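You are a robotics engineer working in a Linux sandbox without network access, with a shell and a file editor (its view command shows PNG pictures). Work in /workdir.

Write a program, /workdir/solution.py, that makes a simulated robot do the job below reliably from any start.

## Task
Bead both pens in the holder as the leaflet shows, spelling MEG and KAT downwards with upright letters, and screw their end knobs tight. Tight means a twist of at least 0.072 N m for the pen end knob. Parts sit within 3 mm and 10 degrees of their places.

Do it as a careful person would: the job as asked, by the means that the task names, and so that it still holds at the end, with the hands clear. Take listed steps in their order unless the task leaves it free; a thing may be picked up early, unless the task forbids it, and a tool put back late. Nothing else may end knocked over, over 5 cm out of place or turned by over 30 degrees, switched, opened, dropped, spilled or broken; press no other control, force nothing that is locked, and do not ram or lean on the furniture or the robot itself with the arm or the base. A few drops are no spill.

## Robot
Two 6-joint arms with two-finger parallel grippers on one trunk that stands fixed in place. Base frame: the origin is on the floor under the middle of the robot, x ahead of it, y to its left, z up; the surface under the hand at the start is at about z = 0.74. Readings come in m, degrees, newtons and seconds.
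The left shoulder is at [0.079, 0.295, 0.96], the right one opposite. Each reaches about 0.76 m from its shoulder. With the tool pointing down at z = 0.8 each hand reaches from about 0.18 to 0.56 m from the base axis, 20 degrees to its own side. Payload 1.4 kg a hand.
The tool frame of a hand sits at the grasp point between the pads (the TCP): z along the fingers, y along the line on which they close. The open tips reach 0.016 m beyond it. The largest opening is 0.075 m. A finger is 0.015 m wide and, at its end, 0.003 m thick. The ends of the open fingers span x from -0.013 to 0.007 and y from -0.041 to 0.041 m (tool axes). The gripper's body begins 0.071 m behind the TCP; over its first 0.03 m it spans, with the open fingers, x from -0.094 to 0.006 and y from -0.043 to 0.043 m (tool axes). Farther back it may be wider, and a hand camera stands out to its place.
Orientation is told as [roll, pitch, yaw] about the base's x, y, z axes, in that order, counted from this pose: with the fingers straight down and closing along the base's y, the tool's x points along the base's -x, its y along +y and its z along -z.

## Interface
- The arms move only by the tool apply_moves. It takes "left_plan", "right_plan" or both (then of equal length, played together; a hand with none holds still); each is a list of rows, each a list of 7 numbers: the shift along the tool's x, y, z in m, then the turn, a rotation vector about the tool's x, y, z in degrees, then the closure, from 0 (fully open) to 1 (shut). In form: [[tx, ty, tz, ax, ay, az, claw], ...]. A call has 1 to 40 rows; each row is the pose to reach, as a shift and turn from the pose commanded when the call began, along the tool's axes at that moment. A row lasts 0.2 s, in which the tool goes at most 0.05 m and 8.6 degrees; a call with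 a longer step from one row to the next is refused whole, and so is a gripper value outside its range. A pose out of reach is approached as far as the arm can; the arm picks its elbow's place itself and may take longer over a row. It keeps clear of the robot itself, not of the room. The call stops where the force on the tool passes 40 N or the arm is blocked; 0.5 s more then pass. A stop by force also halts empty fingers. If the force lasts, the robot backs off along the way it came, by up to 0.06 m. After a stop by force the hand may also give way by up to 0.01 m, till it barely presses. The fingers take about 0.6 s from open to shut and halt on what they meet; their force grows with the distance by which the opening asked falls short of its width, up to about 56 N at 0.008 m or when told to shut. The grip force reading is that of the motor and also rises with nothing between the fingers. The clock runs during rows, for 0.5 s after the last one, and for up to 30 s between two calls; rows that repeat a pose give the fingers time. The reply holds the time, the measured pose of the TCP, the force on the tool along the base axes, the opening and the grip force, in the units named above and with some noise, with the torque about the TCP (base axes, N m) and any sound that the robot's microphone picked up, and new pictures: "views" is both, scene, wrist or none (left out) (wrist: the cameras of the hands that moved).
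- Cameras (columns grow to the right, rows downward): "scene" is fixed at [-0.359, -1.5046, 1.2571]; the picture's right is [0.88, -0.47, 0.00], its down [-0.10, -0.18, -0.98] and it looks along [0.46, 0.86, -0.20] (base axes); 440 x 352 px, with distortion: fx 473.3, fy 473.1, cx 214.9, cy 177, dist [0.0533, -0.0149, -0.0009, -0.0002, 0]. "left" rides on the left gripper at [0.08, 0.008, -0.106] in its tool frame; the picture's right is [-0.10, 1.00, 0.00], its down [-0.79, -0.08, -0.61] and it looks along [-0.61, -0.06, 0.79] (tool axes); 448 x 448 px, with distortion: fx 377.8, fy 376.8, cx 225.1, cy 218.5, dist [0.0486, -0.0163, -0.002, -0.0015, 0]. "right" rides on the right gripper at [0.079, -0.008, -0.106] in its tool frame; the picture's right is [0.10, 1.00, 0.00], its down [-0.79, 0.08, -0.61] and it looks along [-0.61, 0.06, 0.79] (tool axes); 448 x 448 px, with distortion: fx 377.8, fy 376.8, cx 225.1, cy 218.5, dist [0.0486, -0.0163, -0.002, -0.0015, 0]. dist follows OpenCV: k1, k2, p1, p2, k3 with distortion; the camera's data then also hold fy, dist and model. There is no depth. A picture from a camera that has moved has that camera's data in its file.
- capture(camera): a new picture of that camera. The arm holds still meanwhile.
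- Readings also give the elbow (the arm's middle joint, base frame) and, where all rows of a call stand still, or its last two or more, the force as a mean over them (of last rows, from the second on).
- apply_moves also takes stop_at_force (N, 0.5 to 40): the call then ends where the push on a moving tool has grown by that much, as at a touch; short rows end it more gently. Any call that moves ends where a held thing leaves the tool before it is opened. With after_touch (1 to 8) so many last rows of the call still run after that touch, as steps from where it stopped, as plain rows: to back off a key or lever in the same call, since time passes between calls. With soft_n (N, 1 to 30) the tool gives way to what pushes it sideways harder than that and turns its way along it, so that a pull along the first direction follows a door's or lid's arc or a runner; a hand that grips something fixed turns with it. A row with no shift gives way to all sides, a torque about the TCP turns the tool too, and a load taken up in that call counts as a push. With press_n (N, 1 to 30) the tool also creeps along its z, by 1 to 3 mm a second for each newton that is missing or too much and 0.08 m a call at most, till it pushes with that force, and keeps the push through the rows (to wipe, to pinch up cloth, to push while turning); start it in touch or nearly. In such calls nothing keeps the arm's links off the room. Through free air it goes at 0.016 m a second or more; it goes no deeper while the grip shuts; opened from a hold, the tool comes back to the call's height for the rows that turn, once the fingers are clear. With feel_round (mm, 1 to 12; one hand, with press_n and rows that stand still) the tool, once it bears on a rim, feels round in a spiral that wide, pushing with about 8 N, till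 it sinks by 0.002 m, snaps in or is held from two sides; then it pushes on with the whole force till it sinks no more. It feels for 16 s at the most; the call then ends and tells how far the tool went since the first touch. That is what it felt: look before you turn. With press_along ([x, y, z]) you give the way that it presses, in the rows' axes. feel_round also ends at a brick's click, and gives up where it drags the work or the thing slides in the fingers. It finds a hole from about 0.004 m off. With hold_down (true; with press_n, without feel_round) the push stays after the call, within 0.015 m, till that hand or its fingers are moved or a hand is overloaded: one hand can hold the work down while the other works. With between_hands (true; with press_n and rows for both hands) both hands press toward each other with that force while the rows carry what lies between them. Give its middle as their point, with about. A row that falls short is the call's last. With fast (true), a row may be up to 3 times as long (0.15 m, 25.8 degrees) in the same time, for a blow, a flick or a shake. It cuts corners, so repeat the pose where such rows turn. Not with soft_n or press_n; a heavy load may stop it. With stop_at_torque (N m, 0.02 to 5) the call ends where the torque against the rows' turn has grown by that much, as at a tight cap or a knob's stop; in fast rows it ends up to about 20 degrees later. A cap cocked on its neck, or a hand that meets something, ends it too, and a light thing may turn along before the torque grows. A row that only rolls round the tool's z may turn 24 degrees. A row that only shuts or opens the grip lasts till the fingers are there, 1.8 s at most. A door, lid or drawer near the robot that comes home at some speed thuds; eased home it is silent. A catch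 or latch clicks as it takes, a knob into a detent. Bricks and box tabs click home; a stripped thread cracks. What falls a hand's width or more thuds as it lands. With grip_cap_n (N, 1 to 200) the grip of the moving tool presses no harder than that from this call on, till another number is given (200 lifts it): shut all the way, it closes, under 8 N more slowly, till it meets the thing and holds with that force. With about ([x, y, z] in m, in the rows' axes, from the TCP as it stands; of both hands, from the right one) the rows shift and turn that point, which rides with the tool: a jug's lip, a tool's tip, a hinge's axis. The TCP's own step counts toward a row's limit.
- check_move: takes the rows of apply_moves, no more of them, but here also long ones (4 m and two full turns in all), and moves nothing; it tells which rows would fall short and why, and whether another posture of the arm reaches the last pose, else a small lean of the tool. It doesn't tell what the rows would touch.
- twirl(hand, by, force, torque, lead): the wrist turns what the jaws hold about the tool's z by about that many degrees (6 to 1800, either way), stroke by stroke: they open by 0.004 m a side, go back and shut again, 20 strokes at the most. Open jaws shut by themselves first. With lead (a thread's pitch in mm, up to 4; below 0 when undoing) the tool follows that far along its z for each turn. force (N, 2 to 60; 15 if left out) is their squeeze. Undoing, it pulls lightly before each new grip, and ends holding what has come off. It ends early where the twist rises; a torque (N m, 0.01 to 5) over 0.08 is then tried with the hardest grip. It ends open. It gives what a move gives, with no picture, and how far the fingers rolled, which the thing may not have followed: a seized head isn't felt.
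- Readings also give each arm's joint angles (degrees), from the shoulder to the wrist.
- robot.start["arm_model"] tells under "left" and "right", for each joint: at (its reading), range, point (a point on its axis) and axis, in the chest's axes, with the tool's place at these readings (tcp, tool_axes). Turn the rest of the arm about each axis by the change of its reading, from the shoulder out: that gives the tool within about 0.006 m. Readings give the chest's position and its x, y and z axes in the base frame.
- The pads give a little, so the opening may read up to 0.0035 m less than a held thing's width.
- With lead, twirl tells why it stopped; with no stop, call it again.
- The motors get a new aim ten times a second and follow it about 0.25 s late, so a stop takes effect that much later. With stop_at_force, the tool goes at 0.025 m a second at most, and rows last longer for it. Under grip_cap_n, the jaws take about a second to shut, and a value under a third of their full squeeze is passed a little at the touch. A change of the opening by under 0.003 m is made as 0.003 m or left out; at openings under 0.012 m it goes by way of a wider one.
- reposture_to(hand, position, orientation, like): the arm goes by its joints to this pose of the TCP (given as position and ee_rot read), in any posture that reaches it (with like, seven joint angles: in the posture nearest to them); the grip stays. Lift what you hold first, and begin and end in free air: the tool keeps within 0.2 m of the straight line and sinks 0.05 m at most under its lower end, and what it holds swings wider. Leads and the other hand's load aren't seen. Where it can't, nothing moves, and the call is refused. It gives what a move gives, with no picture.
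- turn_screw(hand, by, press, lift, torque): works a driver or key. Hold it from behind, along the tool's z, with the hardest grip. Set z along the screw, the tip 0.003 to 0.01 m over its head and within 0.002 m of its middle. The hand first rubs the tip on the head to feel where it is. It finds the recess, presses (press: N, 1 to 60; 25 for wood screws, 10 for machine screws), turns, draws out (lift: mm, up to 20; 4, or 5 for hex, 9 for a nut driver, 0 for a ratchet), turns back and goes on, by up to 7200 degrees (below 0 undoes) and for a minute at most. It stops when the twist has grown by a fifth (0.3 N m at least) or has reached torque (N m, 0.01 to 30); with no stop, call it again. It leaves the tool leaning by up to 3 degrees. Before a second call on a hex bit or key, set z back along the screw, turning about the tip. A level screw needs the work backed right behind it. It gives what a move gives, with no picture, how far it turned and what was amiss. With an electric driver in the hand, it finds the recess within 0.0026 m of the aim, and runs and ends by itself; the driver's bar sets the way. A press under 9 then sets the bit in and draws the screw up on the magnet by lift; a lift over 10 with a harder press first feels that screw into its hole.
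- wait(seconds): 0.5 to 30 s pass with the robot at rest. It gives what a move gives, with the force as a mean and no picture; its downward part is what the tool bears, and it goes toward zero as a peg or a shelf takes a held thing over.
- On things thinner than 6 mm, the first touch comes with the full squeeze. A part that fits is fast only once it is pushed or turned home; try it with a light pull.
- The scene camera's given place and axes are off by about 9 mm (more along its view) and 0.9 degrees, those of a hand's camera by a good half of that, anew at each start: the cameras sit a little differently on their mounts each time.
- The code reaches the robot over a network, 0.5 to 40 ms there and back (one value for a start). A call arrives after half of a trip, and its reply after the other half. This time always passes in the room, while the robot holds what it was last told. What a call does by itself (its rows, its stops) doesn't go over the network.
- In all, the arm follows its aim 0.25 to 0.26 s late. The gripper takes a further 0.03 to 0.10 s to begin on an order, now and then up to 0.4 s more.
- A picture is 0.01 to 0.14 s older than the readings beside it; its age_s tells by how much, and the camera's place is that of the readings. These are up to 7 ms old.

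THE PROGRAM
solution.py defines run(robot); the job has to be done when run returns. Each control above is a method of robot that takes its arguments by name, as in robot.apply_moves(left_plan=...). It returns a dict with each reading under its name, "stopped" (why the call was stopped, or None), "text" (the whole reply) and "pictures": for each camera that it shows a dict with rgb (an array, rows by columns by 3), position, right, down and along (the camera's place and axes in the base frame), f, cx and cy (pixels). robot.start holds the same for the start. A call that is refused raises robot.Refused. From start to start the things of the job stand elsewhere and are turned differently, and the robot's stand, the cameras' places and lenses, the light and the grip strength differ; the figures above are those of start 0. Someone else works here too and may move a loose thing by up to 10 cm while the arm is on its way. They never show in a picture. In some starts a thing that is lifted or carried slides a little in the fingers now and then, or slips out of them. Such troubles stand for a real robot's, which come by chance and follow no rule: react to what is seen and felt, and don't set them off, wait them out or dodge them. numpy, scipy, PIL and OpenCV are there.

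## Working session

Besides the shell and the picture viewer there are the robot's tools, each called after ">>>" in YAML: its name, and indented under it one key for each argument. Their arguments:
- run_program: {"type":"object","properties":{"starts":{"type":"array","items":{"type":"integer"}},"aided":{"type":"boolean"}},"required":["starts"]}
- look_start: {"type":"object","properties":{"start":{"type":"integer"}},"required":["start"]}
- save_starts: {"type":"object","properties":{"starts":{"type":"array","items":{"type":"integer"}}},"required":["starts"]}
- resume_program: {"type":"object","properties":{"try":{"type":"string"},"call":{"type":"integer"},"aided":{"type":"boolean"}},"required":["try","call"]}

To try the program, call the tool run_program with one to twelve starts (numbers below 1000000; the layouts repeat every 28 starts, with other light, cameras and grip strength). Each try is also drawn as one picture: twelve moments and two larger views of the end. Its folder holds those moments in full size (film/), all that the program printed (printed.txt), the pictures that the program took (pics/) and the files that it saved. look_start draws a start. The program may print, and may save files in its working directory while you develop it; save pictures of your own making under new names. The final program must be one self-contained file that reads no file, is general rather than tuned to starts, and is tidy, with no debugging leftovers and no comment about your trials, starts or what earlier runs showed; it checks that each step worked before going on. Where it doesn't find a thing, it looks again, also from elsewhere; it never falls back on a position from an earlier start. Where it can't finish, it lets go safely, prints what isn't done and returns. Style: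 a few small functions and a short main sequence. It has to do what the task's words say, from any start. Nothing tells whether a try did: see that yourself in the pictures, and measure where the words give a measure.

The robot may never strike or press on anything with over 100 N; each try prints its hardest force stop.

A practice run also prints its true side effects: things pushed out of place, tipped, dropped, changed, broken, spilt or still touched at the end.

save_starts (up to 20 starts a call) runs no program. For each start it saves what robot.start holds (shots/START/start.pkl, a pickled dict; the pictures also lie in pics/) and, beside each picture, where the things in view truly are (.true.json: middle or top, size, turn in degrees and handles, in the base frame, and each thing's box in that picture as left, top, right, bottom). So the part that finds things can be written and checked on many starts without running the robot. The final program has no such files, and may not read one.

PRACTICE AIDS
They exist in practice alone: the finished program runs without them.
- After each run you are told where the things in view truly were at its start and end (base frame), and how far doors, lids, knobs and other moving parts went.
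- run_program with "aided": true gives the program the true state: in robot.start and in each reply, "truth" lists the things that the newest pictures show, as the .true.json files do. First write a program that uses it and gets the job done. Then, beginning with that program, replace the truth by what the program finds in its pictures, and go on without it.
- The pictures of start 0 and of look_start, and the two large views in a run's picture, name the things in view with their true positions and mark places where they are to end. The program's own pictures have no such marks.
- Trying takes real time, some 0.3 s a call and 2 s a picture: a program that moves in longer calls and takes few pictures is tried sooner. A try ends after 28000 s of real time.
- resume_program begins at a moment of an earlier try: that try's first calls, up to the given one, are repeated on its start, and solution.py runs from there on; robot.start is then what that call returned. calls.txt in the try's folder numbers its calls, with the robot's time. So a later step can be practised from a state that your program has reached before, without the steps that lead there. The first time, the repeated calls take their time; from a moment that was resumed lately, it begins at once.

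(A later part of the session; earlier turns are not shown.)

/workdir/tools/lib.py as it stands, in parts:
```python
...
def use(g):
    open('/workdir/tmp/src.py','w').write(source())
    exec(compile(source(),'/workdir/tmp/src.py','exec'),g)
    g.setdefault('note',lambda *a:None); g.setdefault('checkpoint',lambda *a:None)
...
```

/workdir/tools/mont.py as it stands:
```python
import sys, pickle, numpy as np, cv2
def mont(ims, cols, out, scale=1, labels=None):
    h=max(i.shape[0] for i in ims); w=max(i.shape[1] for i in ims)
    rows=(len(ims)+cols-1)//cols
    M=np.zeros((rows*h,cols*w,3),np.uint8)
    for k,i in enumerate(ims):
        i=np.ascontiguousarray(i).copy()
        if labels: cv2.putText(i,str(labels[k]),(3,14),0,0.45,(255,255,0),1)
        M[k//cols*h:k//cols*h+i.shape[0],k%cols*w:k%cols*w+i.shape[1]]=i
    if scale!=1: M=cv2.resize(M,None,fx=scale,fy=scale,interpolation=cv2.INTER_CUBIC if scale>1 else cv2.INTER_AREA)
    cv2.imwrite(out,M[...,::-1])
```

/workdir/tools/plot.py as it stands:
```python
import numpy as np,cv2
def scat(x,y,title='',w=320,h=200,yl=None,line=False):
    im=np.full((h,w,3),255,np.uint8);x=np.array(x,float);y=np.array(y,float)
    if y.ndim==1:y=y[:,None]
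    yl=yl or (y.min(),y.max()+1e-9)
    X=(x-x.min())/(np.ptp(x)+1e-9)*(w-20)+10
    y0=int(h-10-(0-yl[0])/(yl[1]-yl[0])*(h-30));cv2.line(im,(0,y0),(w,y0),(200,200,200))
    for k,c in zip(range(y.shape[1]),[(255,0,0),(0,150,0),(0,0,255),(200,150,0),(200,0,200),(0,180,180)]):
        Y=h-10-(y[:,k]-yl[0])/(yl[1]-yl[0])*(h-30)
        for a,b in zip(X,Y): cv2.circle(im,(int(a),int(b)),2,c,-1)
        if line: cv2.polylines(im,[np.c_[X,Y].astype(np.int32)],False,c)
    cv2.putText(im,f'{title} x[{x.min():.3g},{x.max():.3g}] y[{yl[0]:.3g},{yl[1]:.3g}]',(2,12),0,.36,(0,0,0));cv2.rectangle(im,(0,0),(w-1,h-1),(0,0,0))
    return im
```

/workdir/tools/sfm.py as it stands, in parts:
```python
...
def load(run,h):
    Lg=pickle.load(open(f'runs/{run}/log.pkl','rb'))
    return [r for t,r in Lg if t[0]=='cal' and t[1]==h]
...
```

```bash
cd /workdir && cat runs/014_start55/notes.txt | head -90; echo ------; cat runs/017_start55/notes.txt | head -90
```

```text
[63] teal 1.0842216116427523 [0.442  0.1769 0.8064] -17.778058106679755
[63] travel left [0.442 0.177 0.826] gap 33
[73] pen moved [ -3.3907  -3.2629  -0.1937 -22.2355  10.842    0.    ] 0.7398642512909498
[76] grip 0.0102 51.1 [1.1, 0.7, 0.4] [[ 0.3899  0.5846 -0.7115  0.0398]
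 [ 0.8652 -0.4971  0.0657 -0.0029]
 [-0.3153 -0.6412 -0.6996  0.0444]
 [ 0.      0.      0.      1.    ]]
[77] lifted 0.0102 [1.2, 0.3, -4.7]
[78] in hand [-0.1061  0.4551 -0.006  -8.9005  3.0702 -0.8338] 1.0830173654354551 [{'name': 'teal pen', 'centre': [0.45, 0.175, 0.879], 'size': [0.011, 0.013, 0.155], 'yaw': -107.0, 'tilt': 2, 'foot_top_z': [0.802, 0.957]}]
[78] travel left [ 0.497 -0.045  0.861] gap 12
[80] checkpoint over socket
[81] down [-0.3  2.   4.3] [-5.3, 6.6, 0.9] None
[82] down [0.2 0.6 0.4] [2.8, -2.7, 0.4] None
[84] down [-0.5 -0.1 -1.3] [0.8, -0.6, 1.3] None
[85] down [ 1.1 -0.1 -8.3] [0.4, -0.8, 1.8] None
[87] down [ -0.1   0.4 -10.8] [0.6, -1.5, -0.1] None
[88] down [  0.2   0.4 -14. ] [-0.7, -0.9, 2.1] None
[89] down [  0.    1.  -20.6] [-4.8, 3.9, 1.6] None
[90] down [ -0.1   0.5 -23.5] [5.0, -5.5, -0.1] None
[91] down [ -0.2   0.7 -27.1] [-6.6, 6.1, 1.3] None
[92] down [ -0.9   0.5 -30.6] [0.1, -0.1, 0.4] None
[93] down [ -0.8   0.5 -35.3] [-2.3, 1.9, 2.0] None
[94] down [ -0.6   0.4 -38.1] [-6.2, 5.5, 4.4] None
[97] [[-0.4985 -0.8668  0.0124  0.499 ]
 [ 0.8658 -0.4971  0.0566 -0.0465]
 [-0.0429  0.039   0.9983  0.7481]
 [ 0.      0.      0.      1.    ]] [{'name': 'teal pen', 'centre': [0.505, -0.04, 0.823], 'size': [0.011, 0.013, 0.155], 'yaw': -90.0, 'tilt': 0, 'foot_top_z': [0.746, 0.901]}]
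[99] pink 1.119729761158242 [0.5077 0.1535 0.8061] -17.804736968627623
[99] travel left [0.508 0.154 0.826] gap -7
[111] pen moved [-0.4004  1.3321 -0.5746  1.0671  3.7978  0.    ] 1.6860687012204527
[119] grip 0.0102 51.0 [0.6, 0.0, -0.1] [[ 0.3584  0.6101 -0.7066  0.0395]
 [ 0.8649 -0.5019  0.0053 -0.0005]
 [-0.3514 -0.6131 -0.7076  0.045 ]
 [ 0.      0.      0.      1.    ]]
[120] lifted 0.0102 [-4.0, 1.4, -0.6]
[121] in hand [-0.3696  0.2602  0.0437 -5.2456 18.4441  0.471 ] 1.5374138937547424 [{'name': 'pink pen', 'centre': [0.516, 0.156, 0.878], 'size': [0.011, 0.013, 0.155], 'yaw': -107.0, 'tilt': 1, 'foot_top_z': [0.8, 0.955]}]
[121] travel left [0.496 0.035 0.861] gap 12
[123] checkpoint over socket
[124] down [0.6 0.9 4.2] [-4.1, 2.2, -0.2] None
[125] down [0.8 0.4 1.4] [-5.3, 3.4, 0.9] None
[127] down [ 0.5 -0.6 -3.3] [-0.2, 0.2, 0.6] None
[128] down [ 1.1 -0.1 -6.2] [-0.5, 0.3, 1.1] None
[130] down [ -0.8   0.1 -12.3] [0.8, -0.7, 0.7] None
[131] down [  0.2   0.1 -14.7] [1.4, -0.9, -0.3] None
[132] down [  0.1   1.2 -18.8] [-0.6, -0.3, 1.0] None
[133] down [ -0.1   0.2 -23.6] [0.4, 0.5, 1.0] None
[134] down [  0.    1.1 -26.4] [0.2, 0.0, 1.1] None
[135] down [ -0.1   0.5 -30.6] [-1.7, 2.7, 1.7] None
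[136] down [ -0.    0.3 -36.4] [-1.8, 2.0, 1.5] None
[137] down [ -0.1   0.7 -40.2] [-0.1, 0.2, 1.5] None
[140] [[-0.4932 -0.8699  0.0005  0.4998]
 [ 0.8699 -0.4932  0.002   0.0353]
 [-0.0015  0.0015  1.      0.746 ]
 [ 0.      0.      0.      1.    ]] [{'name': 'pink pen', 'centre': [0.506, 0.04, 0.823], 'size': [0.011, 0.013, 0.155], 'yaw': -90.0, 'tilt': 1, 'foot_top_z': [0.746, 0.901]}]
[142] checkpoint pens in
------
[143] white [ 0.6331 -0.1956  0.7485] 1.2225212112662458 right
[143] travel left [0.2  0.3  1.06] gap 4
[144] travel right [ 0.623 -0.19   0.799] gap 34
[146] travel right [ 0.625 -0.205  0.799] gap 34
[148] travel right [ 0.626 -0.197  0.8  ] gap 30
[150] white white [ 2.2995  1.2792 -3.3205] 1.4964593302836842
[150] checkpoint close
[150] 1.2226076237733963 right 34.999999999999986
[150] travel right [ 0.631 -0.195  0.77 ] gap 42
[152] pick white [ 0.3 -1.1  0. ] 1.36 1.5
[158] hold white [2.1 0.5 9.5] moved [ 0.2  0.5  0.2 -0.   1.9 -0. ] 0.93 0.015
[158] travel right [0.496 0.035 0.929] gap 13
[159] travel left [0.44  0.144 0.979] gap 29
[161] hold white [2.1 0.5 9.5] moved [-0.   0.  -0.   0.   0.8  0. ] 1.2 0.015
[162]   right rod [ 0.  -0.2 -0.9] 0.79 piece [0. 0. 0.] 1.2
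[162]   left rod [ 1.   0.1 -0.4] 1.0 piece [-7.3 -3.3 -3. ] 0.78
[162]  way [ 10.3   0.5 -19.8] misfit [5.]
[162] checkpoint sighted
[167] hold white [2.1 0.4 9.5] moved [-0.  -0.  -0.   0.   0.3  0. ] 1.18 0.015
[168]   right rod [-0.2  1.  -1. ] 0.86 piece [0. 0. 0.] 1.18
[168]   left rod [ 0.7  0.3 -0. ] 0.92 piece [-1.5 -0.7  1.8] 0.45
[168]  way [-6.5  1.4 -3.5] misfit [0.2]
[168] checkpoint sighted
[175] hold white [2.1 0.5 9.5] moved [ 0.   0.   0.  -0.   0.6 -0. ] 1.23 0.015
[176]   right rod [-0.6  1.8 -1.7] 1.02 piece [0. 0. 0.] 1.23
[176]   left rod [0.5 1.3 0.2] 0.96 piece [3.5 1.3 6. ] 0.53
[176]  way [-5.3  1.1 -5.3] misfit [3.2]
[176] checkpoint sighted
[186] hold white [2.1 0.5 9.5] moved [ 0.  -0.   0.  -0.   0.1 -0. ] 1.12 0.015
[187]   right rod [-0.5  1.4 -1.3] 0.84 piece [0. 0. 0.] 1.12
[187]   left rod [ 1.4 -0.5 -0.3] 0.97 piece [-1.1 -0.6  2. ] 0.52
[187]  way [ 5.5 -1.  -2.8] misfit [0.3]
[187] checkpoint sighted
[197] down 2 [-5.2  0.6  2.8] [-0.4, -1.1, -0.9] stopped in row 1 (right hand): the force on the tool changed by as much as was asked; the commanded pose now lies on the row's line, as far along as the tool got
[202] [{'name': 'white round bead', 'centre': [0.567, 0.06, 0.747], 'size': [0.017, 0.017, 0.014], 'yaw': -146.0, 'tilt': 0, 'foot_top_z': [0.74, 0.754]}, {'name': 'white round bead', 'centre': [0.506, 0.04, 0.831], 'size': [0.017, 0.017, 0.014], 'yaw': -104.0, 'tilt': 1, 'foot_top_z': [0.824, 0.838]}]
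[202] black [0.3833 0.0381 0.7459] 1.3501945089488352 right
[202] travel left [0.2  0.3  1.06] gap 25
[203] travel right [0.38  0.038 0.798] gap 15
[205] travel right [0.383 0.035 0.798] gap 33
[207] travel right [0.381 0.036 0.798] gap 32
[209] black black [ 2.5775  2.3655 -3.8763] 1.0509070644474048
[209] checkpoint close
[209] 1.672082933849867 right 24.99999999999999
[209] travel right [0.384 0.04  0.767] gap 23
[211] pick black [ 0.3 -0.1  0.5] 1.07 1.05
[216] hold black [ 2.1  0.5 10.3] moved [-0.2  0.5 -0.2 -0.   0.4 -0. ] 1.09 0.015
[216] travel right [ 0.497 -0.045  0.93 ] gap 11
[217] travel left [0.434 0.06  0.979] gap 38
[219] hold black [ 2.   0.5 10.3] moved [-0.1  0.  -0.1  0.   0.4 -0. ] 1.58 0.015
[220]   right rod [-2.   0.6 -0.2] 1.09 piece [0. 0. 0.] 1.58
[220]   left rod [-0.7 -1.  -1.4] 0.99 piece [-1.9 -1.2  2.5] 0.67
[220]  way [  0.5   0.9 -17.4] misfit [0.5]
[220] checkpoint sighted
[230] hold black [ 2.   0.5 10.3] moved [-0.  -0.  -0.   0.  -0.1  0. ] 1.41 0.015
[231]   right rod [-2.1  1.9 -0.6] 1.25 piece [0. 0. 0.] 1.41
[231]   left rod [-0.8 -0.2 -1. ] 0.97 piece [-2.  -1.3  2.6] 0.76
[231]  way [-0.5  0.9 -4.1] misfit [0.3]
[231] checkpoint sighted
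[238] hold black [ 2.   0.5 10.3] moved [-0.   0.  -0.  -0.  -0.1  0. ] 1.34 0.015
[239]   right rod [-2.8  1.4  0.4] 1.2 piece [0. 0. 0.] 1.34
[239]   left rod [-0.5 -0.3 -0.8] 0.96 piece [-1.4 -0.9  2.1] 0.65
[239]  way [-0.1 -0.5 -3. ] misfit [0.3]
[239] checkpoint sighted
[240] down 2 [-0.4  0.3  0.5] [3.2, 2.1, 0.3] None
[241] down 8 [-0.7  0.2 -0.8] [6.8, 3.9, 1.7] None
[242] down 18 [1.  0.  1.4] [-5.8, -3.4, -1.0] None
[243] down 28 [ 0.4 -0.7 -1.6] [4.5, 3.3, 0.9] None
[244] down 38 [ 0.2 -0.7  1. ] [0.5, 0.3, 2.0] None
[245] down 47 [-0.6 -0.6  0.9] [2.3, 1.0, 0.5] None
[246] down 57 [-0.3  1.5  0.3] [1.5, 0.2, 2.0] None
[247] down 67 [ 0.5  0.2 -0.1] [6.1, 3.7, 1.1] None
[248] down 77 [ 0.3 -0.8  1.1] [0.2, 1.5, 1.0] None
[253] [{'name': 'black round bead', 'centre': [0.503, -0.04, 0.831], 'size': [0.017, 0.017, 0.014], 'yaw': 14.0, 'tilt': 2, 'foot_top_z': [0.824, 0.838]}, {'name': 'black round bead', 'centre': [0.576, -0.079, 0.747], 'size': [0.017, 0.017, 0.014], 'yaw': -62.0, 'tilt': 0, 'foot_top_z': [0.74, 0.754]}]
[253] green [ 0.3504 -0.2985  0.7451] 1.7894510438173032 right
[253] travel left [0.2  0.3  1.06] gap 37
[254] travel right [ 0.348 -0.297  0.797] gap 3
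[256] travel right [ 0.348 -0.3    0.797] gap 35
[258] travel right [ 0.347 -0.299  0.797] gap 29
[260] green knob [ 0.1466  0.0306 -0.0548] 0.023923557725792074
[260] checkpoint close
[260] 1.227034498565938 right 34.999999999999986
[260] travel right [ 0.347 -0.298  0.77 ] gap 25
[262] pick green [-0.3 -0.1 -1.1] 0.03 0.02
[274] Traceback (most recent call last):
  File "solution.py", line 1130, in run
    globals().get('experiment', _run)(_REC)
    ~~~~~~~~~~~~~~~~~~~~~~~~~~~~~~~~~^^^^^^
  File "solution.py", line 1154, in experiment
    pick(bench,a,p,g)
    ~~~~^^^^^^^^^^^^^
```

```bash
cd /workdir && cat runs/020_start55/notes.txt | cut -c1-330 | head -50; echo -----; cat runs/022_start55/notes.txt | cut -c1-300; echo ----; cat runs/023_start55/notes.txt | cut -c1-300; ls runs/023_start55 runs/023_start55/film
```

```text
[171] travel right [ 0.495 -0.045  0.93 ] gap 28
[172] travel left [0.413 0.052 0.968] gap 27
[174] hold knob [ 2.9  0.4 10.3] moved [ 0.2  0.3  0.2 -0.   0.6  0. ] 0.84 0.0126
[175]   right rod [-0.7  2.2 -2.1] 1.14 piece [0. 0. 0.] 0.84
[175]   left rod [ 1.4  1.5 -0.6] 0.73 piece [1.5 1.4 2.1] 1.23
[175]  way [ -1.    2.3 -12.2] misfit [0.3]
[175] checkpoint sighted
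[185] hold knob [ 2.8  0.4 10.2] moved [-0.1 -0.1 -0.1  0.   1.   0. ] 0.78 0.0126
[186]   right rod [-0.5  1.3 -2. ] 1.02 piece [0. 0. 0.] 0.78
[186]   left rod [ 1.4  1.3 -1.2] 0.7 piece [1.4 1.2 1.6] 1.38
[186]  way [ 1.2 -0.5 -3.7] misfit [0.4]
[186] checkpoint sighted
[192] hold knob [ 2.9  0.3 10.3] moved [ 0.1 -0.   0.  -0.  -0.1  0. ] 0.76 0.0126
[193]   right rod [-0.5  0.9 -2.4] 1.06 piece [0. 0. 0.] 0.76
[193]   left rod [ 0.9  1.5 -1.4] 0.65 piece [1.3 1.2 2. ] 1.29
[193]  way [ 0.1 -0.6 -3.8] misfit [0.6]
[193] checkpoint sighted
[193] checkpoint lined
[194] down 0 [-1.1 -0.8 -1.1] [3.2, 2.8, -0.1] [0.0, -0.03, -0.01] None 0 [{'name': 'pen end knob', 'centre': [0.504, -0.04, 0.906], 'size': [0.014, 0.014, 0.016], 'yaw': 77.0, 'tilt': 1, 'foot_top_z': [0.898, 0.914]}]
[195] down 2 [-0.  -0.9 -1.5] [-7.3, -4.8, -1.8] [0.01, -0.06, -0.04] None 0 [{'name': 'pen end knob', 'centre': [0.504, -0.04, 0.907], 'size': [0.014, 0.014, 0.016], 'yaw': 77.0, 'tilt': 1, 'foot_top_z': [0.899, 0.915]}]
[196] down 4 [ 0.   0.1 -2.1] [4.7, 3.4, 3.1] [-0.06, 0.16, 0.01] None 0 [{'name': 'pen end knob', 'centre': [0.505, -0.04, 0.906], 'size': [0.014, 0.014, 0.016], 'yaw': 76.0, 'tilt': 0, 'foot_top_z': [0.898, 0.913]}]
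[197] down 6 [ 3.7  0.1 -4. ] [-6.6, -3.6, 3.6] [-0.13, -0.03, -0.02] None 0 [{'name': 'pen end knob', 'centre': [0.509, -0.039, 0.906], 'size': [0.014, 0.014, 0.016], 'yaw': 75.0, 'tilt': 1, 'foot_top_z': [0.898, 0.914]}]
[198] down 8 [ 3.8  0.7 -4.2] [-0.9, 0.4, 7.8] [-0.09, 0.14, 0.05] None 0 [{'name': 'pen end knob', 'centre': [0.509, -0.039, 0.906], 'size': [0.014, 0.014, 0.016], 'yaw': 74.0, 'tilt': 2, 'foot_top_z': [0.898, 0.914]}]
[200] checkpoint contact
[200] [ True  True  True  True  True  True  True  True  True  True  True  True  True  True  True]
[206] shut 0.0133 13.1 [-0.02, 0.01, -0.03]
[207]  turn 55 [-0.3  1.  -0.3  0.4 -0.2  0.2] [2.1, 0.8, 1.5] [-0.02, 0.08, 0.08] None
[208]  turn 30 [ 1.2 -0.9 -0.7  0.3  0.1  0.1] [3.9, 1.4, 1.5] [0.0, 0.04, 0.08] None
[209]  turn 5 [-1.6  0.5  0.1 -0.3 -0.3  0.1] [1.0, -0.5, 0.6] [0.07, 0.03, 0.14] None
[210]  turn -20 [-0.1 -0.4  0.  -0.2  0.3 -0.1] [-4.4, -3.9, -0.8] [0.08, -0.05, 0.06] None
[211] [{'name': 'pen end knob', 'centre': [0.505, -0.039, 0.907], 'size': [0.014, 0.014, 0.016], 'yaw': -25.0, 'tilt': 0, 'foot_top_z': [0.899, 0.914]}] [{'name': 'teal pen', 'centre': [0.505, -0.04, 0.825], 'size': [0.011, 0.013, 0.155], 'yaw': -96.0, 'tilt': 0, 'foot_top_z': [0.747, 0.902]}]
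[216] shut 0.0133 13.2 [-0.03, 0.01, -0.04]
[217]  turn 55 [-0.1  0.5 -0.6  0.3  0.3  0.5] [3.9, 1.0, 0.5] [-0.07, 0.03, 0.08] None
[218]  turn 30 [-0.8 -0.  -0.1 -0.1  0.1  0.1] [5.9, 2.6, 0.3] [0.04, -0.03, 0.08] None
[219]  turn 5 [-0.9 -0.4 -1.2 -0.1  0.   0. ] [-4.8, -2.9, -1.2] [0.05, 0.03, 0.04] None
[220]  turn -20 [-0.9  0.1 -0.4 -0.3  0.1 -0.1] [-1.3, -0.2, 0.3] [0.09, 0.02, 0.05] None
[221] [{'name': 'pen end knob', 'centre': [0.506, -0.039, 0.906], 'size': [0.014, 0.014, 0.016], 'yaw': -120.0, 'tilt': 0, 'foot_top_z': [0.898, 0.913]}] [{'name': 'teal pen', 'centre': [0.505, -0.04, 0.824], 'size': [0.011, 0.013, 0.155], 'yaw': -96.0, 'tilt': 0, 'foot_top_z': [0.746, 0.901]}]
[226] shut 0.0133 12.5 [-0.02, 0.04, -0.06]
[227]  turn 55 [-0.7  0.9  0.1  0.4 -0.1  0.3] [-1.2, -0.4, -0.4] [-0.01, 0.03, 0.08] None
[228]  turn 30 [ 0.1  0.2 -0.3 -0.1  0.1 -0.1] [-6.9, -3.6, 0.0] [0.06, -0.09, 0.11] None
[229]  turn 5 [-0.9 -0.3 -0.1 -0.1  0.2  0.3] [-4.6, -3.5, 0.2] [0.02, -0.05, 0.07] None
[230]  turn -20 [ 0.3 -0.4 -0.3 -0.1  0.  -0.2] [-7.2, -6.2, 0.8] [0.06, 0.04, 0.08] None
[231] [{'name': 'pen end knob', 'centre': [0.506, -0.04, 0.905], 'size': [0.014, 0.014, 0.016], 'yaw': 145.0, 'tilt': 0, 'foot_top_z': [0.897, 0.913]}] [{'name': 'teal pen', 'centre': [0.505, -0.04, 0.823], 'size': [0.011, 0.013, 0.155], 'yaw': -95.0, 'tilt': 1, 'foot_top_z': [0.746, 0.901]}]
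[236] shut 0.0129 12.4 [-0.04, 0.04, -0.01]
[237]  turn 55 [-0.2  0.5 -0.8  0.3  0.   0.7] [-2.7, -1.5, 0.1] [0.01, -0.06, 0.08] None
[238]  turn 30 [ 0.6 -0.6 -0.2 -0.2  0.3  0. ] [0.7, 0.7, 0.1] [0.03, -0.02, 0.08] None
[239]  turn 5 [-1.1 -1.1 -0.2  0.1 -0.1 -0.2] [-2.1, -2.9, -0.2] [0.03, 0.02, 0.08] None
[240]  turn -20 [ 0.   0.4 -0.2 -0.3  0.3 -0. ] [-6.1, -5.2, 0.3] [0.09, 0.04, 0.06] None
[241] [{'name': 'pen end knob', 'centre': [0.506, -0.039, 0.906], 'size': [0.014, 0.014, 0.016], 'yaw': 48.0, 'tilt': 0, 'foot_top_z': [0.898, 0.914]}] [{'name': 'teal pen', 'centre': [0.505, -0.04, 0.824], 'size': [0.011, 0.013, 0.155], 'yaw': -96.0, 'tilt': 0, 'foot_top_z': [0.747, 0.902]}]
[243] checkpoint strokes
-----
[369] 0 [(0.03, 0.3, None), (0.08, 0.2, None), (0.03, 0.2, None), (0.07, -0.3, None)] -120.0 [0.895, 0.911] -96.0 [0.747, 0.902]
[371] checkpoint strokes
[378] 1 [(0.08, 0.3, None), (0.1, 0.3, None), (0.08, -0.1, None), (0.11, 0.1, None)] 145.0 [0.894, 0.91] -94.0 [0.746, 0.901]
[380] checkpoint strokes
[390] 2 [(0.07, 0.0, None), (0.1, -0.0, None), (0.18, 0.7, None), (0.16, 0.1, None)] 66.0 [0.894, 0.91] -101.0 [0.746, 0.901]
[392] checkpoint strokes
[399] 3 [(0.13, 0.5, None), (0.22, 0.3, None), (0.09, -0.3, None), (0.11, 0.3, None)] 67.0 [0.894, 0.909] -100.0 [0.746, 0.901]
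[401] checkpoint strokes
[408] 4 [(0.13, 0.8, None), (0.16, -0.2, None), (0.11, 0.1, None), (0.14, 0.0, None)] 67.0 [0.894, 0.909] -101.0 [0.746, 0.901]
[410] checkpoint strokes
----
[421] 0 (0.0224, 0.1) [0.01, 0.05, 0.11, 0.08, 0.0, 0.1, 0.06, 0.05] 0.067 73.0 [0.894, 0.909] -95.0 [0.746, 0.901]
[424]    free 73.0 -95.0
[424] checkpoint strokes
[435] 20 (0.0133, 15.6) [0.17, 0.11, 0.14, 0.17, 0.17, 0.1, 0.19, 0.24] 0.168 65.0 [0.895, 0.91] -102.0 [0.747, 0.902]
[438]    free 77.0 -91.0
[438] checkpoint strokes
[449] 28 (0.0129, 25.6) [0.16, 0.07, 0.18, 0.16, 0.22, 0.12, 0.12, 0.2] 0.167 65.0 [0.894, 0.909] -103.0 [0.746, 0.901]
[452]    free 83.0 -85.0
[452] checkpoint strokes
[463] 36 (0.0129, 33.5) [0.04, 0.1, 0.16, 0.22, 0.26, 0.15, 0.1, 0.16] 0.175 63.0 [0.894, 0.91] -104.0 [0.746, 0.901]
[466]    free 76.0 -92.0
[466] checkpoint strokes
[477] 200 (0.0129, 50.8) [0.17, 0.18, 0.24, 0.23, 0.3, 0.25, 0.21, 0.14] 0.228 59.0 [0.894, 0.91] -109.0 [0.746, 0.901]
[480]    free 82.0 -86.0
[480] checkpoint strokes
runs/023_start55:
calls.txt
ck_0424.pkl
ck_0438.pkl
ck_0452.pkl
ck_0466.pkl
ck_0480.pkl
film
film.png
log.pkl
notes.txt
pics
printed.txt
solution.py

runs/023_start55/film:
00_469s.png
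01_494s.png
02_494s.png
03_520s.png
04_520s.png
05_548s.png
06_548s.png
07_577s.png
08_577s.png
09_608s.png
10_608s.png
11_612s.png
```

View /workdir/start0/pics/000_scene.png

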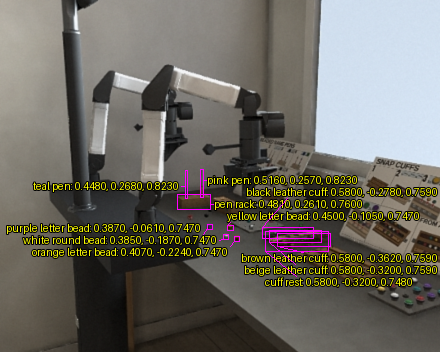

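```bash
cd /workdir && cat > tools/t43.py <<'EOF'
from lib import *
use(globals())
T=pickle.load(open('/workdir/tmp/truths.pkl','rb'))
print(sorted(T))
for t in T[0]: print(t)
for L in sorted(T):
    print(L,' | '.join(f"{t['name'].split()[0] if 'end' not in t['name'] else 'knob'}{'' if 'bead' in t['name'] or 'knob' in t['name'] else '-'+t['name'].split()[-1]} {t['centre'][0]:.2f},{t['centre'][1]:.2f}"+('*' if t.get('tilt',0)>20 else '') for t in T[L] if 'cuff' not in t['name'] and 'snap' not in t['name'] and 'pen' != t['name'].split()[-1]))
EOF
cd tools && python3 t43.py | cut -c1-420
```

```text
[0, 1, 2, 3, 4, 5, 6, 7, 8, 9, 10, 11, 12, 13, 14, 15, 16, 17, 18, 19, 20, 21, 22, 23, 24, 25, 26, 27]
{'name': 'pink pen', 'centre': [0.516, 0.257, 0.823], 'size': [0.011, 0.013, 0.155], 'yaw': -96.0, 'tilt': 0, 'foot_top_z': [0.746, 0.901], 'box': [254, 241, 276, 347]}
{'name': 'white round bead', 'centre': [0.706, 0.102, 0.747], 'size': [0.017, 0.017, 0.014], 'yaw': 161.0, 'tilt': 0, 'foot_top_z': [0.74, 0.754], 'box': [146, 325, 159, 336]}
{'name': 'yellow letter bead', 'centre': [0.45, -0.105, 0.747], 'size': [0.014, 0.014, 0.014], 'yaw': 19.0, 'tilt': 0, 'foot_top_z': [0.74, 0.754]}
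{'name': 'red letter bead', 'centre': [0.378, 0.082, 0.747], 'size': [0.014, 0.014, 0.014], 'yaw': -138.0, 'tilt': 0, 'foot_top_z': [0.74, 0.754], 'box': [49, 110, 75, 136]}
{'name': 'white round bead', 'centre': [0.385, -0.187, 0.747], 'size': [0.017, 0.017, 0.014], 'yaw': 59.0, 'tilt': 0, 'foot_top_z': [0.74, 0.754]}
{'name': 'teal pen', 'centre': [0.448, 0.268, 0.823], 'size': [0.011, 0.013, 0.155], 'yaw': -96.0, 'tilt': 2, 'foot_top_z': [0.746, 0.901], 'box': [261, 186, 296, 294]}
{'name': 'black round bead', 'centre': [0.447, 0.077, 0.747], 'size': [0.017, 0.017, 0.014], 'yaw': 81.0, 'tilt': 0, 'foot_top_z': [0.74, 0.754], 'box': [72, 178, 90, 195]}
{'name': 'purple letter bead', 'centre': [0.387, -0.061, 0.747], 'size': [0.014, 0.014, 0.014], 'yaw': -94.0, 'tilt': 0, 'foot_top_z': [0.74, 0.754]}
{'name': 'orange letter bead', 'centre': [0.407, -0.224, 0.747], 'size': [0.014, 0.014, 0.014], 'yaw': 67.0, 'tilt': 0, 'foot_top_z': [0.74, 0.754]}
{'name': 'black round bead', 'centre': [0.497, 0.141, 0.747], 'size': [0.017, 0.017, 0.014], 'yaw': -140.0, 'tilt': 0, 'foot_top_z': [0.74, 0.754], 'box': [145, 211, 160, 227]}
{'name': 'pen end knob', 'centre': [0.503, -0.162, 0.756], 'size': [0.014, 0.014, 0.016], 'yaw': 90.0, 'tilt': 0, 'foot_top_z': [0.748, 0.763]}
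{'name': 'pen rack', 'centre': [0.481, 0.261, 0.76], 'size': [0.06, 0.13, 0.04], 'yaw': -96.0, 'tilt': 0, 'foot_top_z': [0.74, 0.78], 'box': [229, 143, 304, 265]}
{'name': 'brown leather cuff', 'centre': [0.58, -0.362, 0.759], 'size': [0.204, 0.024, 0.007], 'yaw': 0.0, 'tilt': 0, 'foot_top_z': [0.756, 0.763]}
{'name': 'beige leather cuff', 'centre': [0.58, -0.32, 0.759], 'size': [0.204, 0.024, 0.007], 'yaw': 0.0, 'tilt': 0, 'foot_top_z': [0.756, 0.763]}
{'name': 'cuff rest', 'centre': [0.58, -0.32, 0.748], 'size': [0.12, 0.17, 0.016], 'yaw': -90.0, 'tilt': 0, 'foot_top_z': [0.74, 0.756]}
{'name': 'black leather cuff', 'centre': [0.58, -0.278, 0.759], 'size': [0.204, 0.024, 0.007], 'yaw': 0.0, 'tilt': 0, 'foot_top_z': [0.756, 0.763]}
{'name': 'pen leaflet', 'centre': [0.841, 0.175, 0.873], 'size': [0.42, 0.193, 0.265], 'yaw': -92.0, 'tilt': 0, 'foot_top_z': [0.74, 1.005]}
{'name': 'blue letter bead', 'centre': [0.7, -0.094, 0.747], 'size': [0.014, 0.014, 0.014], 'yaw': 81.0, 'tilt': 0, 'foot_top_z': [0.74, 0.754]}
{'name': 'pen end knob', 'centre': [0.503, -0.048, 0.756], 'size': [0.014, 0.014, 0.016], 'yaw': 90.0, 'tilt': 0, 'foot_top_z': [0.748, 0.763]}
{'name': 'teal round bead', 'centre': [0.541, -0.086, 0.755], 'size': [0.017, 0.017, 0.014], 'yaw': 90.0, 'tilt': 0, 'foot_top_z': [0.748, 0.762]}
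{'name': 'green letter bead', 'centre': [0.696, -0.199, 0.747], 'size': [0.014, 0.014, 0.014], 'yaw': -121.0, 'tilt': 0, 'foot_top_z': [0.74, 0.754]}
{'name': 'bead peg board', 'centre': [0.56, -0.105, 0.746], 'size': [0.152, 0.152, 0.012], 'yaw': -90.0, 'tilt': 0, 'foot_top_z': [0.74, 0.752]}
{'name': 'pink letter bead', 'centre': [0.617, -0.124, 0.755], 'size': [0.014, 0.014, 0.014], 'yaw': -90.0, 'tilt': 0, 'foot_top_z': [0.748, 0.762]}
0 white 0.71,0.10 | yellow 0.45,-0.10 | red 0.38,0.08 | white 0.39,-0.19 | black 0.45,0.08 | purple 0.39,-0.06 | orange 0.41,-0.22 | black 0.50,0.14 | knob 0.50,-0.16 | pen-rack 0.48,0.26 | pen-leaflet 0.84,0.17 | blue 0.70,-0.09 | knob 0.50,-0.05 | teal 0.54,-0.09 | green 0.70,-0.20 | bead 0.56,-0.10 | pink 0.62,-0.12
1 white 0.56,-0.07 | green 0.65,-0.15 | yellow 0.51,-0.16 | red 0.56,0.10 | white 0.54,-0.26 | black 0.60,0.16 | blue 0.38,-0.14 | purple 0.61,0.07 | orange 0.36,-0.24 | black 0.63,-0.00 | knob 0.46,-0.07 | knob 0.47,-0.26* | pen-rack 0.49,0.21 | teal 0.50,-0.12 | bead 0.52,-0.14 | pink 0.58,-0.15
2 white 0.41,0.08 | green 0.36,-0.14 | yellow 0.62,-0.14 | red 0.63,0.02 | white 0.32,-0.29 | black 0.61,0.18 | blue 0.53,-0.27 | purple 0.35,0.10 | orange 0.35,-0.21 | black 0.59,0.01 | knob 0.45,-0.10 | knob 0.45,-0.21 | pen-rack 0.50,0.24
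3 white 0.36,0.10 | green 0.31,-0.13 | yellow 0.47,-0.21 | red 0.44,0.13 | white 0.68,-0.18 | black 0.57,0.04 | blue 0.57,-0.22 | purple 0.55,-0.07 | orange 0.75,-0.16 | black 0.45,0.10 | knob 0.43,0.03 | knob 0.50,-0.22 | pen-rack 0.43,0.29 | teal 0.49,-0.09 | pen-leaflet 0.80,0.17 | bead 0.51,-0.10 | pink 0.57,-0.12
4 white 0.56,0.16 | green 0.58,-0.26* | yellow 0.47,-0.25 | red 0.69,-0.01 | white 0.32,-0.27 | black 0.63,0.01 | blue 0.37,-0.23 | purple 0.56,0.03 | orange 0.44,-0.33 | black 0.49,0.12 | knob 0.43,-0.13 | knob 0.44,-0.25 | pen-rack 0.46,0.21 | teal 0.47,-0.17 | bead 0.49,-0.19 | pen-leaflet 0.83,-0.05 | pink 0.55,-0.20
5 white 0.25,-0.01 | green 0.60,-0.21 | yellow 0.62,-0.14 | red 0.44,0.04 | white 0.59,-0.28 | black 0.43,0.14 | blue 0.61,-0.24 | purple 0.34,0.14 | orange 0.31,-0.23 | black 0.61,-0.00 | knob 0.42,-0.10 | knob 0.43,-0.22 | pen-rack 0.41,0.22 | teal 0.46,-0.14 | pen-leaflet 0.80,0.06 | bead 0.48,-0.16 | pink 0.54,-0.17
6 white 0.58,-0.08 | green 0.32,-0.29 | yellow 0.64,-0.24 | red 0.41,0.03 | white 0.45,-0.32 | black 0.63,0.01 | blue 0.55,-0.33 | purple 0.57,0.06 | orange 0.41,-0.25 | black 0.63,-0.09 | knob 0.45,-0.15 | knob 0.45,-0.26 | pen-rack 0.42,0.19 | teal 0.49,-0.19 | pen-leaflet 0.83,0.01 | bead 0.51,-0.20 | pink 0.57,-0.22
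7 white 0.43,0.11 | green 0.33,-0.15 | yellow 0.66,-0.15 | red 0.53,0.28 | white 0.59,-0.18 | black 0.59,0.08 | blue 0.44,-0.15 | purple 0.35,0.14 | orange 0.52,-0.05 | black 0.56,0.33 | knob 0.46,0.02 | knob 0.47,-0.09 | pen-rack 0.61,0.22 | teal 0.50,-0.01 | bead 0.52,-0.03 | pink 0.58,-0.05
8 white 0.36,0.03 | green 0.36,-0.23 | yellow 0.37,-0.13 | red 0.44,-0.01 | white 0.41,-0.18 | black 0.60,0.05 | blue 0.67,-0.13 | purple 0.57,0.00 | orange 0.45,-0.25 | black 0.64,0.11 | knob 0.48,-0.07 | knob 0.47,-0.20 | pen-rack 0.55,0.25 | teal 0.51,-0.13 | pen-leaflet 0.81,0.08 | bead 0.53,-0.15 | pink 0.58,-0.17
9 white 0.37,0.18 | green 0.50,0.07 | yellow 0.60,0.17 | red 0.60,0.29 | white 0.64,0.27 | black 0.51,0.25 | blue 0.32,0.20 | purple 0.55,0.40 | orange 0.45,0.13 | black 0.45,0.35 | knob 0.42,0.22 | knob 0.48,0.14 | pen-rack 0.26,0.55 | teal 0.48,0.22 | bead 0.51,0.22 | pink 0.56,0.24
10 white 0.48,0.04 | green 0.38,-0.12 | yellow 0.45,-0.22 | red 0.65,0.12 | white 0.71,-0.12 | black 0.58,0.28 | blue 0.39,-0.04 | purple 0.38,0.11 | orange 0.78,-0.18 | black 0.39,0.00 | knob 0.65,-0.00 | knob 0.58,-0.14 | pen-rack 0.44,0.20 | teal 0.58,-0.11 | bead 0.60,-0.12
11 white 0.40,0.16 | green 0.41,-0.07 | yellow 0.50,-0.16 | red 0.47,0.09 | white 0.76,-0.04 | black 0.68,0.03 | blue 0.44,-0.03 | purple 0.67,0.24 | orange 0.61,-0.16 | black 0.63,-0.00 | knob 0.49,0.04 | knob 0.50,-0.11 | pen-rack 0.53,0.34 | teal 0.54,-0.04 | bead 0.56,-0.06 | pink 0.62,-0.07
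12 white 0.42,-0.01 | green 0.35,-0.15 | yellow 0.50,-0.27 | red 0.60,0.04 | white 0.34,-0.19 | black 0.32,-0.05 | blue 0.57,-0.26 | purple 0.62,0.08 | orange 0.42,-0.13 | black 0.45,0.06 | knob 0.37,0.04 | knob 0.49,-0.16 | teal 0.52,-0.12 | bead 0.54,-0.14 | pen-rack 0.61,0.18 | pen-leaflet 0.83,0.08 | pink 0.60,-0.16
13 white 0.43,0.07 | green 0.55,-0.26 | yellow 0.27,-0.18 | red 0.43,0.14 | white 0.36,-0.21 | black 0.41,-0.07 | blue 0.66,-0.14 | purple 0.33,-0.03 | orange 0.49,-0.22 | black 0.62,0.14 | knob 0.34,-0.11 | knob 0.46,-0.21 | pen-rack 0.47,0.25 | teal 0.50,-0.13 | pen-leaflet 0.81,0.05 | bead 0.52,-0.15 | pink 0.57,-0.17
14 white 0.45,0.02 | green 0.57,-0.16 | yellow 0.60,-0.11 | red 0.64,0.05 | white 0.29,-0.23 | black 0.61,0.25 | blue 0.34,-0.17 | purple 0.43,0.06 | orange 0.61,-0.20 | black 0.38,0.02 | knob 0.43,-0.04 | knob 0.44,-0.16 | pen-rack 0.39,0.28 | teal 0.47,-0.08 | pen-leaflet 0.78,0.01 | bead 0.49,-0.09 | pink 0.55,-0.10
15 white 0.59,0.12 | green 0.42,-0.16 | yellow 0.39,-0.08 | red 0.59,0.27 | white 0.64,-0.02 | black 0.45,0.13 | blue 0.65,-0.10 | purple 0.41,0.10 | orange 0.53,-0.11 | black 0.63,0.09 | knob 0.58,0.18 | knob 0.52,-0.17 | pen-rack 0.45,0.30 | teal 0.49,-0.04 | pen-leaflet 0.81,0.25 | pink 0.57,-0.07 | bead 0.51,-0.06
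16 white 0.61,0.09 | green 0.62,-0.02 | yellow 0.63,-0.06 | red 0.37,0.12 | white 0.62,-0.12 | black 0.57,0.15 | blue 0.56,-0.12 | purple 0.42,0.19 | orange 0.32,-0.08 | black 0.43,0.15 | knob 0.39,0.03 | knob 0.44,-0.10 | pen-rack 0.46,0.30 | teal 0.49,-0.04 | pen-leaflet 0.78,0.04 | bead 0.51,-0.06 | pink 0.57,-0.07
17 white 0.44,0.07 | green 0.30,-0.20 | yellow 0.37,-0.17 | red 0.41,0.13 | white 0.60,-0.25 | black 0.61,0.26 | blue 0.64,-0.28 | purple 0.41,0.01 | orange 0.55,-0.25 | black 0.66,0.10 | knob 0.43,-0.09 | knob 0.44,-0.13 | pen-rack 0.43,0.23 | teal 0.47,-0.12 | pen-leaflet 0.82,0.13 | bead 0.50,-0.14 | pink 0.56,-0.15
18 white 0.58,0.09 | green 0.57,-0.21 | yellow 0.38,-0.20 | red 0.40,0.04 | white 0.38,-0.24 | black 0.66,-0.04 | blue 0.44,-0.10 | purple 0.44,0.05 | orange 0.48,-0.24 | black 0.43,0.11 | knob 0.56,0.03 | knob 0.44,-0.16 | teal 0.49,-0.09 | pen-rack 0.58,0.29 | bead 0.51,-0.10 | pink 0.57,-0.12
19 white 0.40,0.07 | green 0.35,-0.14 | yellow 0.52,-0.30* | red 0.40,-0.25 | white 0.40,-0.32 | black 0.62,0.05 | blue 0.64,-0.20 | purple 0.39,-0.02 | orange 0.63,-0.29 | black 0.56,-0.08 | knob 0.45,-0.15 | knob 0.45,-0.26 | pen-rack 0.48,0.20 | teal 0.49,-0.19 | pen-leaflet 0.82,0.05 | bead 0.51,-0.20 | pink 0.57,-0.22
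20 white 0.61,-0.03 | green 0.56,-0.27 | yellow 0.52,-0.30 | red 0.43,-0.10 | white 0.66,-0.30 | black 0.62,-0.07 | blue 0.34,-0.12 | purple 0.39,-0.06 | orange 0.62,-0.30 | black 0.43,-0.01 | knob 0.45,-0.15 | knob 0.45,-0.26 | pen-rack 0.42,0.18 | teal 0.49,-0.19 | pen-leaflet 0.80,-0.03 | bead 0.51,-0.20 | pink 0.57,-0.22
21 white 0.47,0.17 | green 0.45,-0.26 | yellow 0.39,-0.09 | red 0.43,0.02 | white 0.64,-0.21 | black 0.34,-0.00 | blue 0.40,-0.24 | purple 0.57,0.01 | orange 0.33,-0.15 | black 0.62,0.13 | knob 0.40,0.07 | knob 0.45,-0.21 | pen-rack 0.51,0.26 | teal 0.49,-0.14
22 white 0.61,-0.02 | green 0.64,-0.20 | yellow 0.47,-0.17 | red 0.57,0.02 | white 0.36,-0.18 | black 0.45,-0.02 | blue 0.49,-0.21 | purple 0.59,0.19 | orange 0.56,-0.23 | black 0.40,-0.07 | knob 0.48,-0.08 | knob 0.45,-0.21 | pen-rack 0.45,0.22 | teal 0.49,-0.14 | pen-leaflet 0.83,0.10 | bead 0.51,-0.15 | pink 0.57,-0.17
23 white 0.45,0.10 | green 0.35,-0.31 | yellow 0.63,-0.20 | red 0.58,-0.03 | white 0.35,-0.19 | black 0.67,0.04 | blue 0.48,-0.33 | purple 0.37,-0.11 | orange 0.69,-0.23 | black 0.33,-0.14 | knob 0.35,0.02 | knob 0.45,-0.26 | teal 0.49,-0.19 | bead 0.51,-0.20
24 white 0.65,0.05 | green 0.38,-0.15 | red 0.58,0.11 | white 0.35,-0.29 | black 0.44,-0.06 | blue 0.62,-0.24 | purple 0.41,0.05 | orange 0.74,-0.16 | black 0.48,0.17 | knob 0.35,-0.00 | knob 0.45,-0.21 | pen-rack 0.53,0.24 | pen-leaflet 0.81,0.18 | teal 0.49,-0.14 | bead 0.51,-0.15 | pink 0.57,-0.17 | yellow 0.28,-0.08
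25 white 0.62,0.06 | green 0.71,-0.11 | yellow 0.35,-0.04 | red 0.46,0.19 | white 0.48,-0.07 | black 0.41,0.10 | blue 0.39,-0.14 | purple 0.48,0.27 | orange 0.65,-0.03 | black 0.47,0.14 | knob 0.49,0.01 | knob 0.48,-0.10 | pen-rack 0.56,0.36 | teal 0.53,-0.03 | bead 0.54,-0.05 | pink 0.60,-0.07
26 white 0.40,0.10 | green 0.57,-0.23 | yellow 0.62,-0.21 | red 0.59,0.10 | white 0.40,-0.09 | black 0.59,0.22 | blue 0.46,-0.22 | purple 0.57,0.17 | orange 0.50,-0.19* | black 0.61,0.06 | knob 0.47,-0.04 | knob 0.48,-0.16 | pen-rack 0.44,0.23 | teal 0.51,-0.08 | bead 0.53,-0.10 | pink 0.59,-0.11
27 white 0.57,0.06 | green 0.35,-0.29 | yellow 0.39,-0.20 | red 0.43,0.03 | white 0.64,-0.19 | black 0.39,0.04 | blue 0.31,-0.14 | purple 0.63,-0.03 | orange 0.64,-0.33 | black 0.58,-0.08 | knob 0.48,-0.16 | knob 0.47,-0.24 | pen-rack 0.48,0.17
```

```bash
cd /workdir && ls tmp | tr '\n' ' '; cat tools/t27.py; cat tools/t33.py; cat tools/t35.py | head -40; cat shots/9/*.json 2>/dev/null | head -5; ls shots/9 shots/9/pics
```

```text
a.png b.png cal_0.pkl cal_1.pkl cal_10.pkl cal_100.pkl cal_101.pkl cal_103.pkl cal_104.pkl cal_105.pkl cal_106.pkl cal_107.pkl cal_108.pkl cal_109.pkl cal_11.pkl cal_110.pkl cal_111.pkl cal_112.pkl cal_113.pkl cal_114.pkl cal_115.pkl cal_116.pkl cal_117.pkl cal_118.pkl cal_119.pkl cal_12.pkl cal_120.pkl cal_122.pkl cal_124.pkl cal_125.pkl cal_126.pkl cal_13.pkl cal_14.pkl cal_15.pkl cal_16.pkl cal_17.pkl cal_18.pkl cal_19.pkl cal_20.pkl cal_22.pkl cal_24.pkl cal_25.pkl cal_26.pkl cal_3.pkl cal_4.pkl cal_5.pkl cal_6.pkl cal_7.pkl cal_8.pkl cal_9.pkl fit2_006_start2_left.pkl fit2_006_start2_right.pkl fit2_006_start30_left.pkl fit2_006_start30_right.pkl fit_006_start2_left.pkl fit_006_start2_right.pkl fit_006_start30_left.pkl fit_006_start30_right.pkl goldC_0.pkl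 goldC_1.pkl goldC_10.pkl goldC_11.pkl goldC_12.pkl goldC_13.pkl goldC_14.pkl goldC_15.pkl goldC_16.pkl goldC_17.pkl goldC_18.pkl goldC_19.pkl goldC_20.pkl goldC_22.pkl goldC_24.pkl goldC_25.pkl goldC_26.pkl goldC_3.pkl goldC_4.pkl goldC_5.pkl goldC_6.pkl goldC_7.pkl goldC_8.pkl goldC_9.pkl gold_0.pkl gold_1.pkl gold_10.pkl gold_11.pkl gold_12.pkl gold_13.pkl gold_14.pkl gold_15.pkl gold_16.pkl gold_17.pkl gold_18.pkl gold_19.pkl gold_20.pkl gold_22.pkl gold_24.pkl gold_25.pkl gold_26.pkl gold_3.pkl gold_4.pkl gold_5.pkl gold_6.pkl gold_7.pkl gold_8.pkl gold_9.pkl goldv_0.pkl goldv_10.pkl goldv_11.pkl goldv_19.pkl goldv_22.pkl goldv_24.pkl goldv_25.pkl goldv_26.pkl goldv_3.pkl goldv_4.pkl goldv_7.pkl goldv_9.pkl o o1 o2 pieces_1.pkl pieces_12.pkl pieces_13.pkl pieces_14.pkl pieces_15.pkl pieces_16.pkl pieces_17.pkl pieces_18.pkl pieces_20.pkl pieces_5.pkl pieces_6.pkl pieces_8.pkl sc.png src.py st0.png st12.png st16.png st20.png st24.png st4.png st8.png tr_006_start2_left.pkl tr_006_start2_right.pkl tr_006_start30_left.pkl tr_006_start30_right.pkl truths.pkl from lib import *
import time
use(globals())
for s in map(int,sys.argv[1:]):
    arms,shots,truth=loadcal(s+100);t0=time.time();boxes=arms[0].boxes
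    P=find_pieces(shots,boxes[-1])
    small=[t for t in truth if shape_of(t,globals()) is not None]
    for p in P:
        t=min(small,key=lambda t:np.linalg.norm(t['centre']-p.place));d=np.linalg.norm(t['centre']-p.place);real=d<.015
        if not real and boxes[0].distance(p.place)<.02: continue
        nm='knob' if 'knob' in t['name'] else t['name'].split()[0]
        good=real and nm==p.name and p.stands==(t['tilt']<20)
        if real: t['hit']=1
        print('OK ' if good else 'BAD' if real else 'FP ',s,p.name,nm if real else '',p.place.round(3),'dz',round((p.place[2]-t['centre'][2])/MM,1),'odd',round(float(p.odd[0]),2),'ar',p.odd[1],'n',p.n,'st',round(p.strength,2),'up',p.pose[2,2].round(1),np.round(p.scores,1 if p.shape is CUBE else 2))
    for t in small:
        if 'hit' not in t: print('MISS',s,t['name'],t['centre'],len(watching(shots,np.array(t['centre']))))
    print('TIME',s,round(time.time()-t0),len(P))
from lib import *
use(globals())
bench,shots=loadck('014_start55',142,globals())
a=bench.left
a.offsets[:]=0;a.stand=np.eye(4)
pad=np.array([2.3,0,10.2])*MM
for hx in (.505,.555):
  for y in (.04,-.04):
    for z in (.83,.91,.95):
        out=[]
        for h in (0,-35,-90):
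            t=np.arange(0,60,1.)
            ok=a.reaches(tool_at(np.array([hx,y,z]),aim(np.full(len(t),h*DEG),t*DEG),pad))
            out.append((h,int(t[ok][0]) if ok.any() else None))
        hs=np.arange(-150,90,5.)
        for tt in (35,45,55):
            ok=a.reaches(tool_at(np.array([hx,y,z]),aim(hs*DEG,np.full(len(hs),tt*DEG)),pad))
            out.append((f't{tt}',(int(hs[ok][0]),int(hs[ok][-1])) if ok.any() else None))
        print(hx,y,z,out)
from lib import *
use(globals())
bench,R=loadck('015_start55',212,globals())
a=bench.left
ray=unit(PAD-a.mount[:3,3]);ac=np.cross(ray,Y)
print('ray',ray)
ims=[]
def crop(sh,pt,r=40,sc=4,parts=None,frame=None):
    u,v=np.round(sh.pixels(pt[None])[0]).astype(int)
    im=cv2.resize(sh.rgb,None,fx=sc,fy=sc,interpolation=cv2.INTER_CUBIC)
    if parts is not None: drawparts(im,sh,parts,frame,globals(),(0,255,0),sc)
    im=cv2.copyMakeBorder(im,r*sc,r*sc,r*sc,r*sc,0)
    return flip(im[v*sc:(v+2*r)*sc,u*sc:(u+2*r)*sc])
for n in R:
    p=R[n]['piece'];g=R[n]['grasp']
    q=p.fitted(R[n]['close']+g[:2],upright(MM,MM,2*DEG));print(n,'5 views',(q.place-p.place)/MM,q.strength)
    h0=inverse(g[1].tool)@q.pose
    print('prior',(h0[:3,3]-PAD)@np.c_[ray,Y,ac]/MM)
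    for k,s in enumerate(g[1:]+R[n]['hover']):
        v=s.from_hand();v.clear=np.ones_like(s.clear)
        h=Piece(n,h0).fitted([v],np.r_[3*MM,3*MM,3*MM,2*DEG,4*DEG,2*DEG],reach=4,wobble=0)
        print(k,(h.place-PAD)@np.c_[ray,Y,ac]/MM,difference(h0,h.pose)[3:]/DEG,round(h.strength,2))
        if k in(0,2,3,4,6): ims.append(crop(v,PAD,parts=h.parts(v),frame=h.pose))
pen=bench.pens['pink']
for n in R:
  H=R[n]['hover']
  for sel in ([0,1],[0,1,2],[0,1,2,3,4],[2,3,4],[2],[3],[4]):
    f,st=fit([H[i] for i in sel],PEN,pen,upright(1.5*MM,1.5*MM,0,1*DEG),reach=6)
    print(n,sel,carry(f,PEN_LENGTH*Z[None])[0]/MM,f[:3,3]/MM,round(st,2))
    if len(sel)==5 and n=='red':
        for s in H: ims.append(crop(s,carry(f,PEN_LENGTH*Z[None])[0],20,8,PEN,f))
mont(ims,5,'/workdir/tmp/a.png')
shots/9:
pics
start.pkl

shots/9/pics:
000_left.json
000_left.png
000_left.true.json
000_right.json
000_right.png
000_right.true.json
000_scene.json
000_scene.png
000_scene.true.json
```

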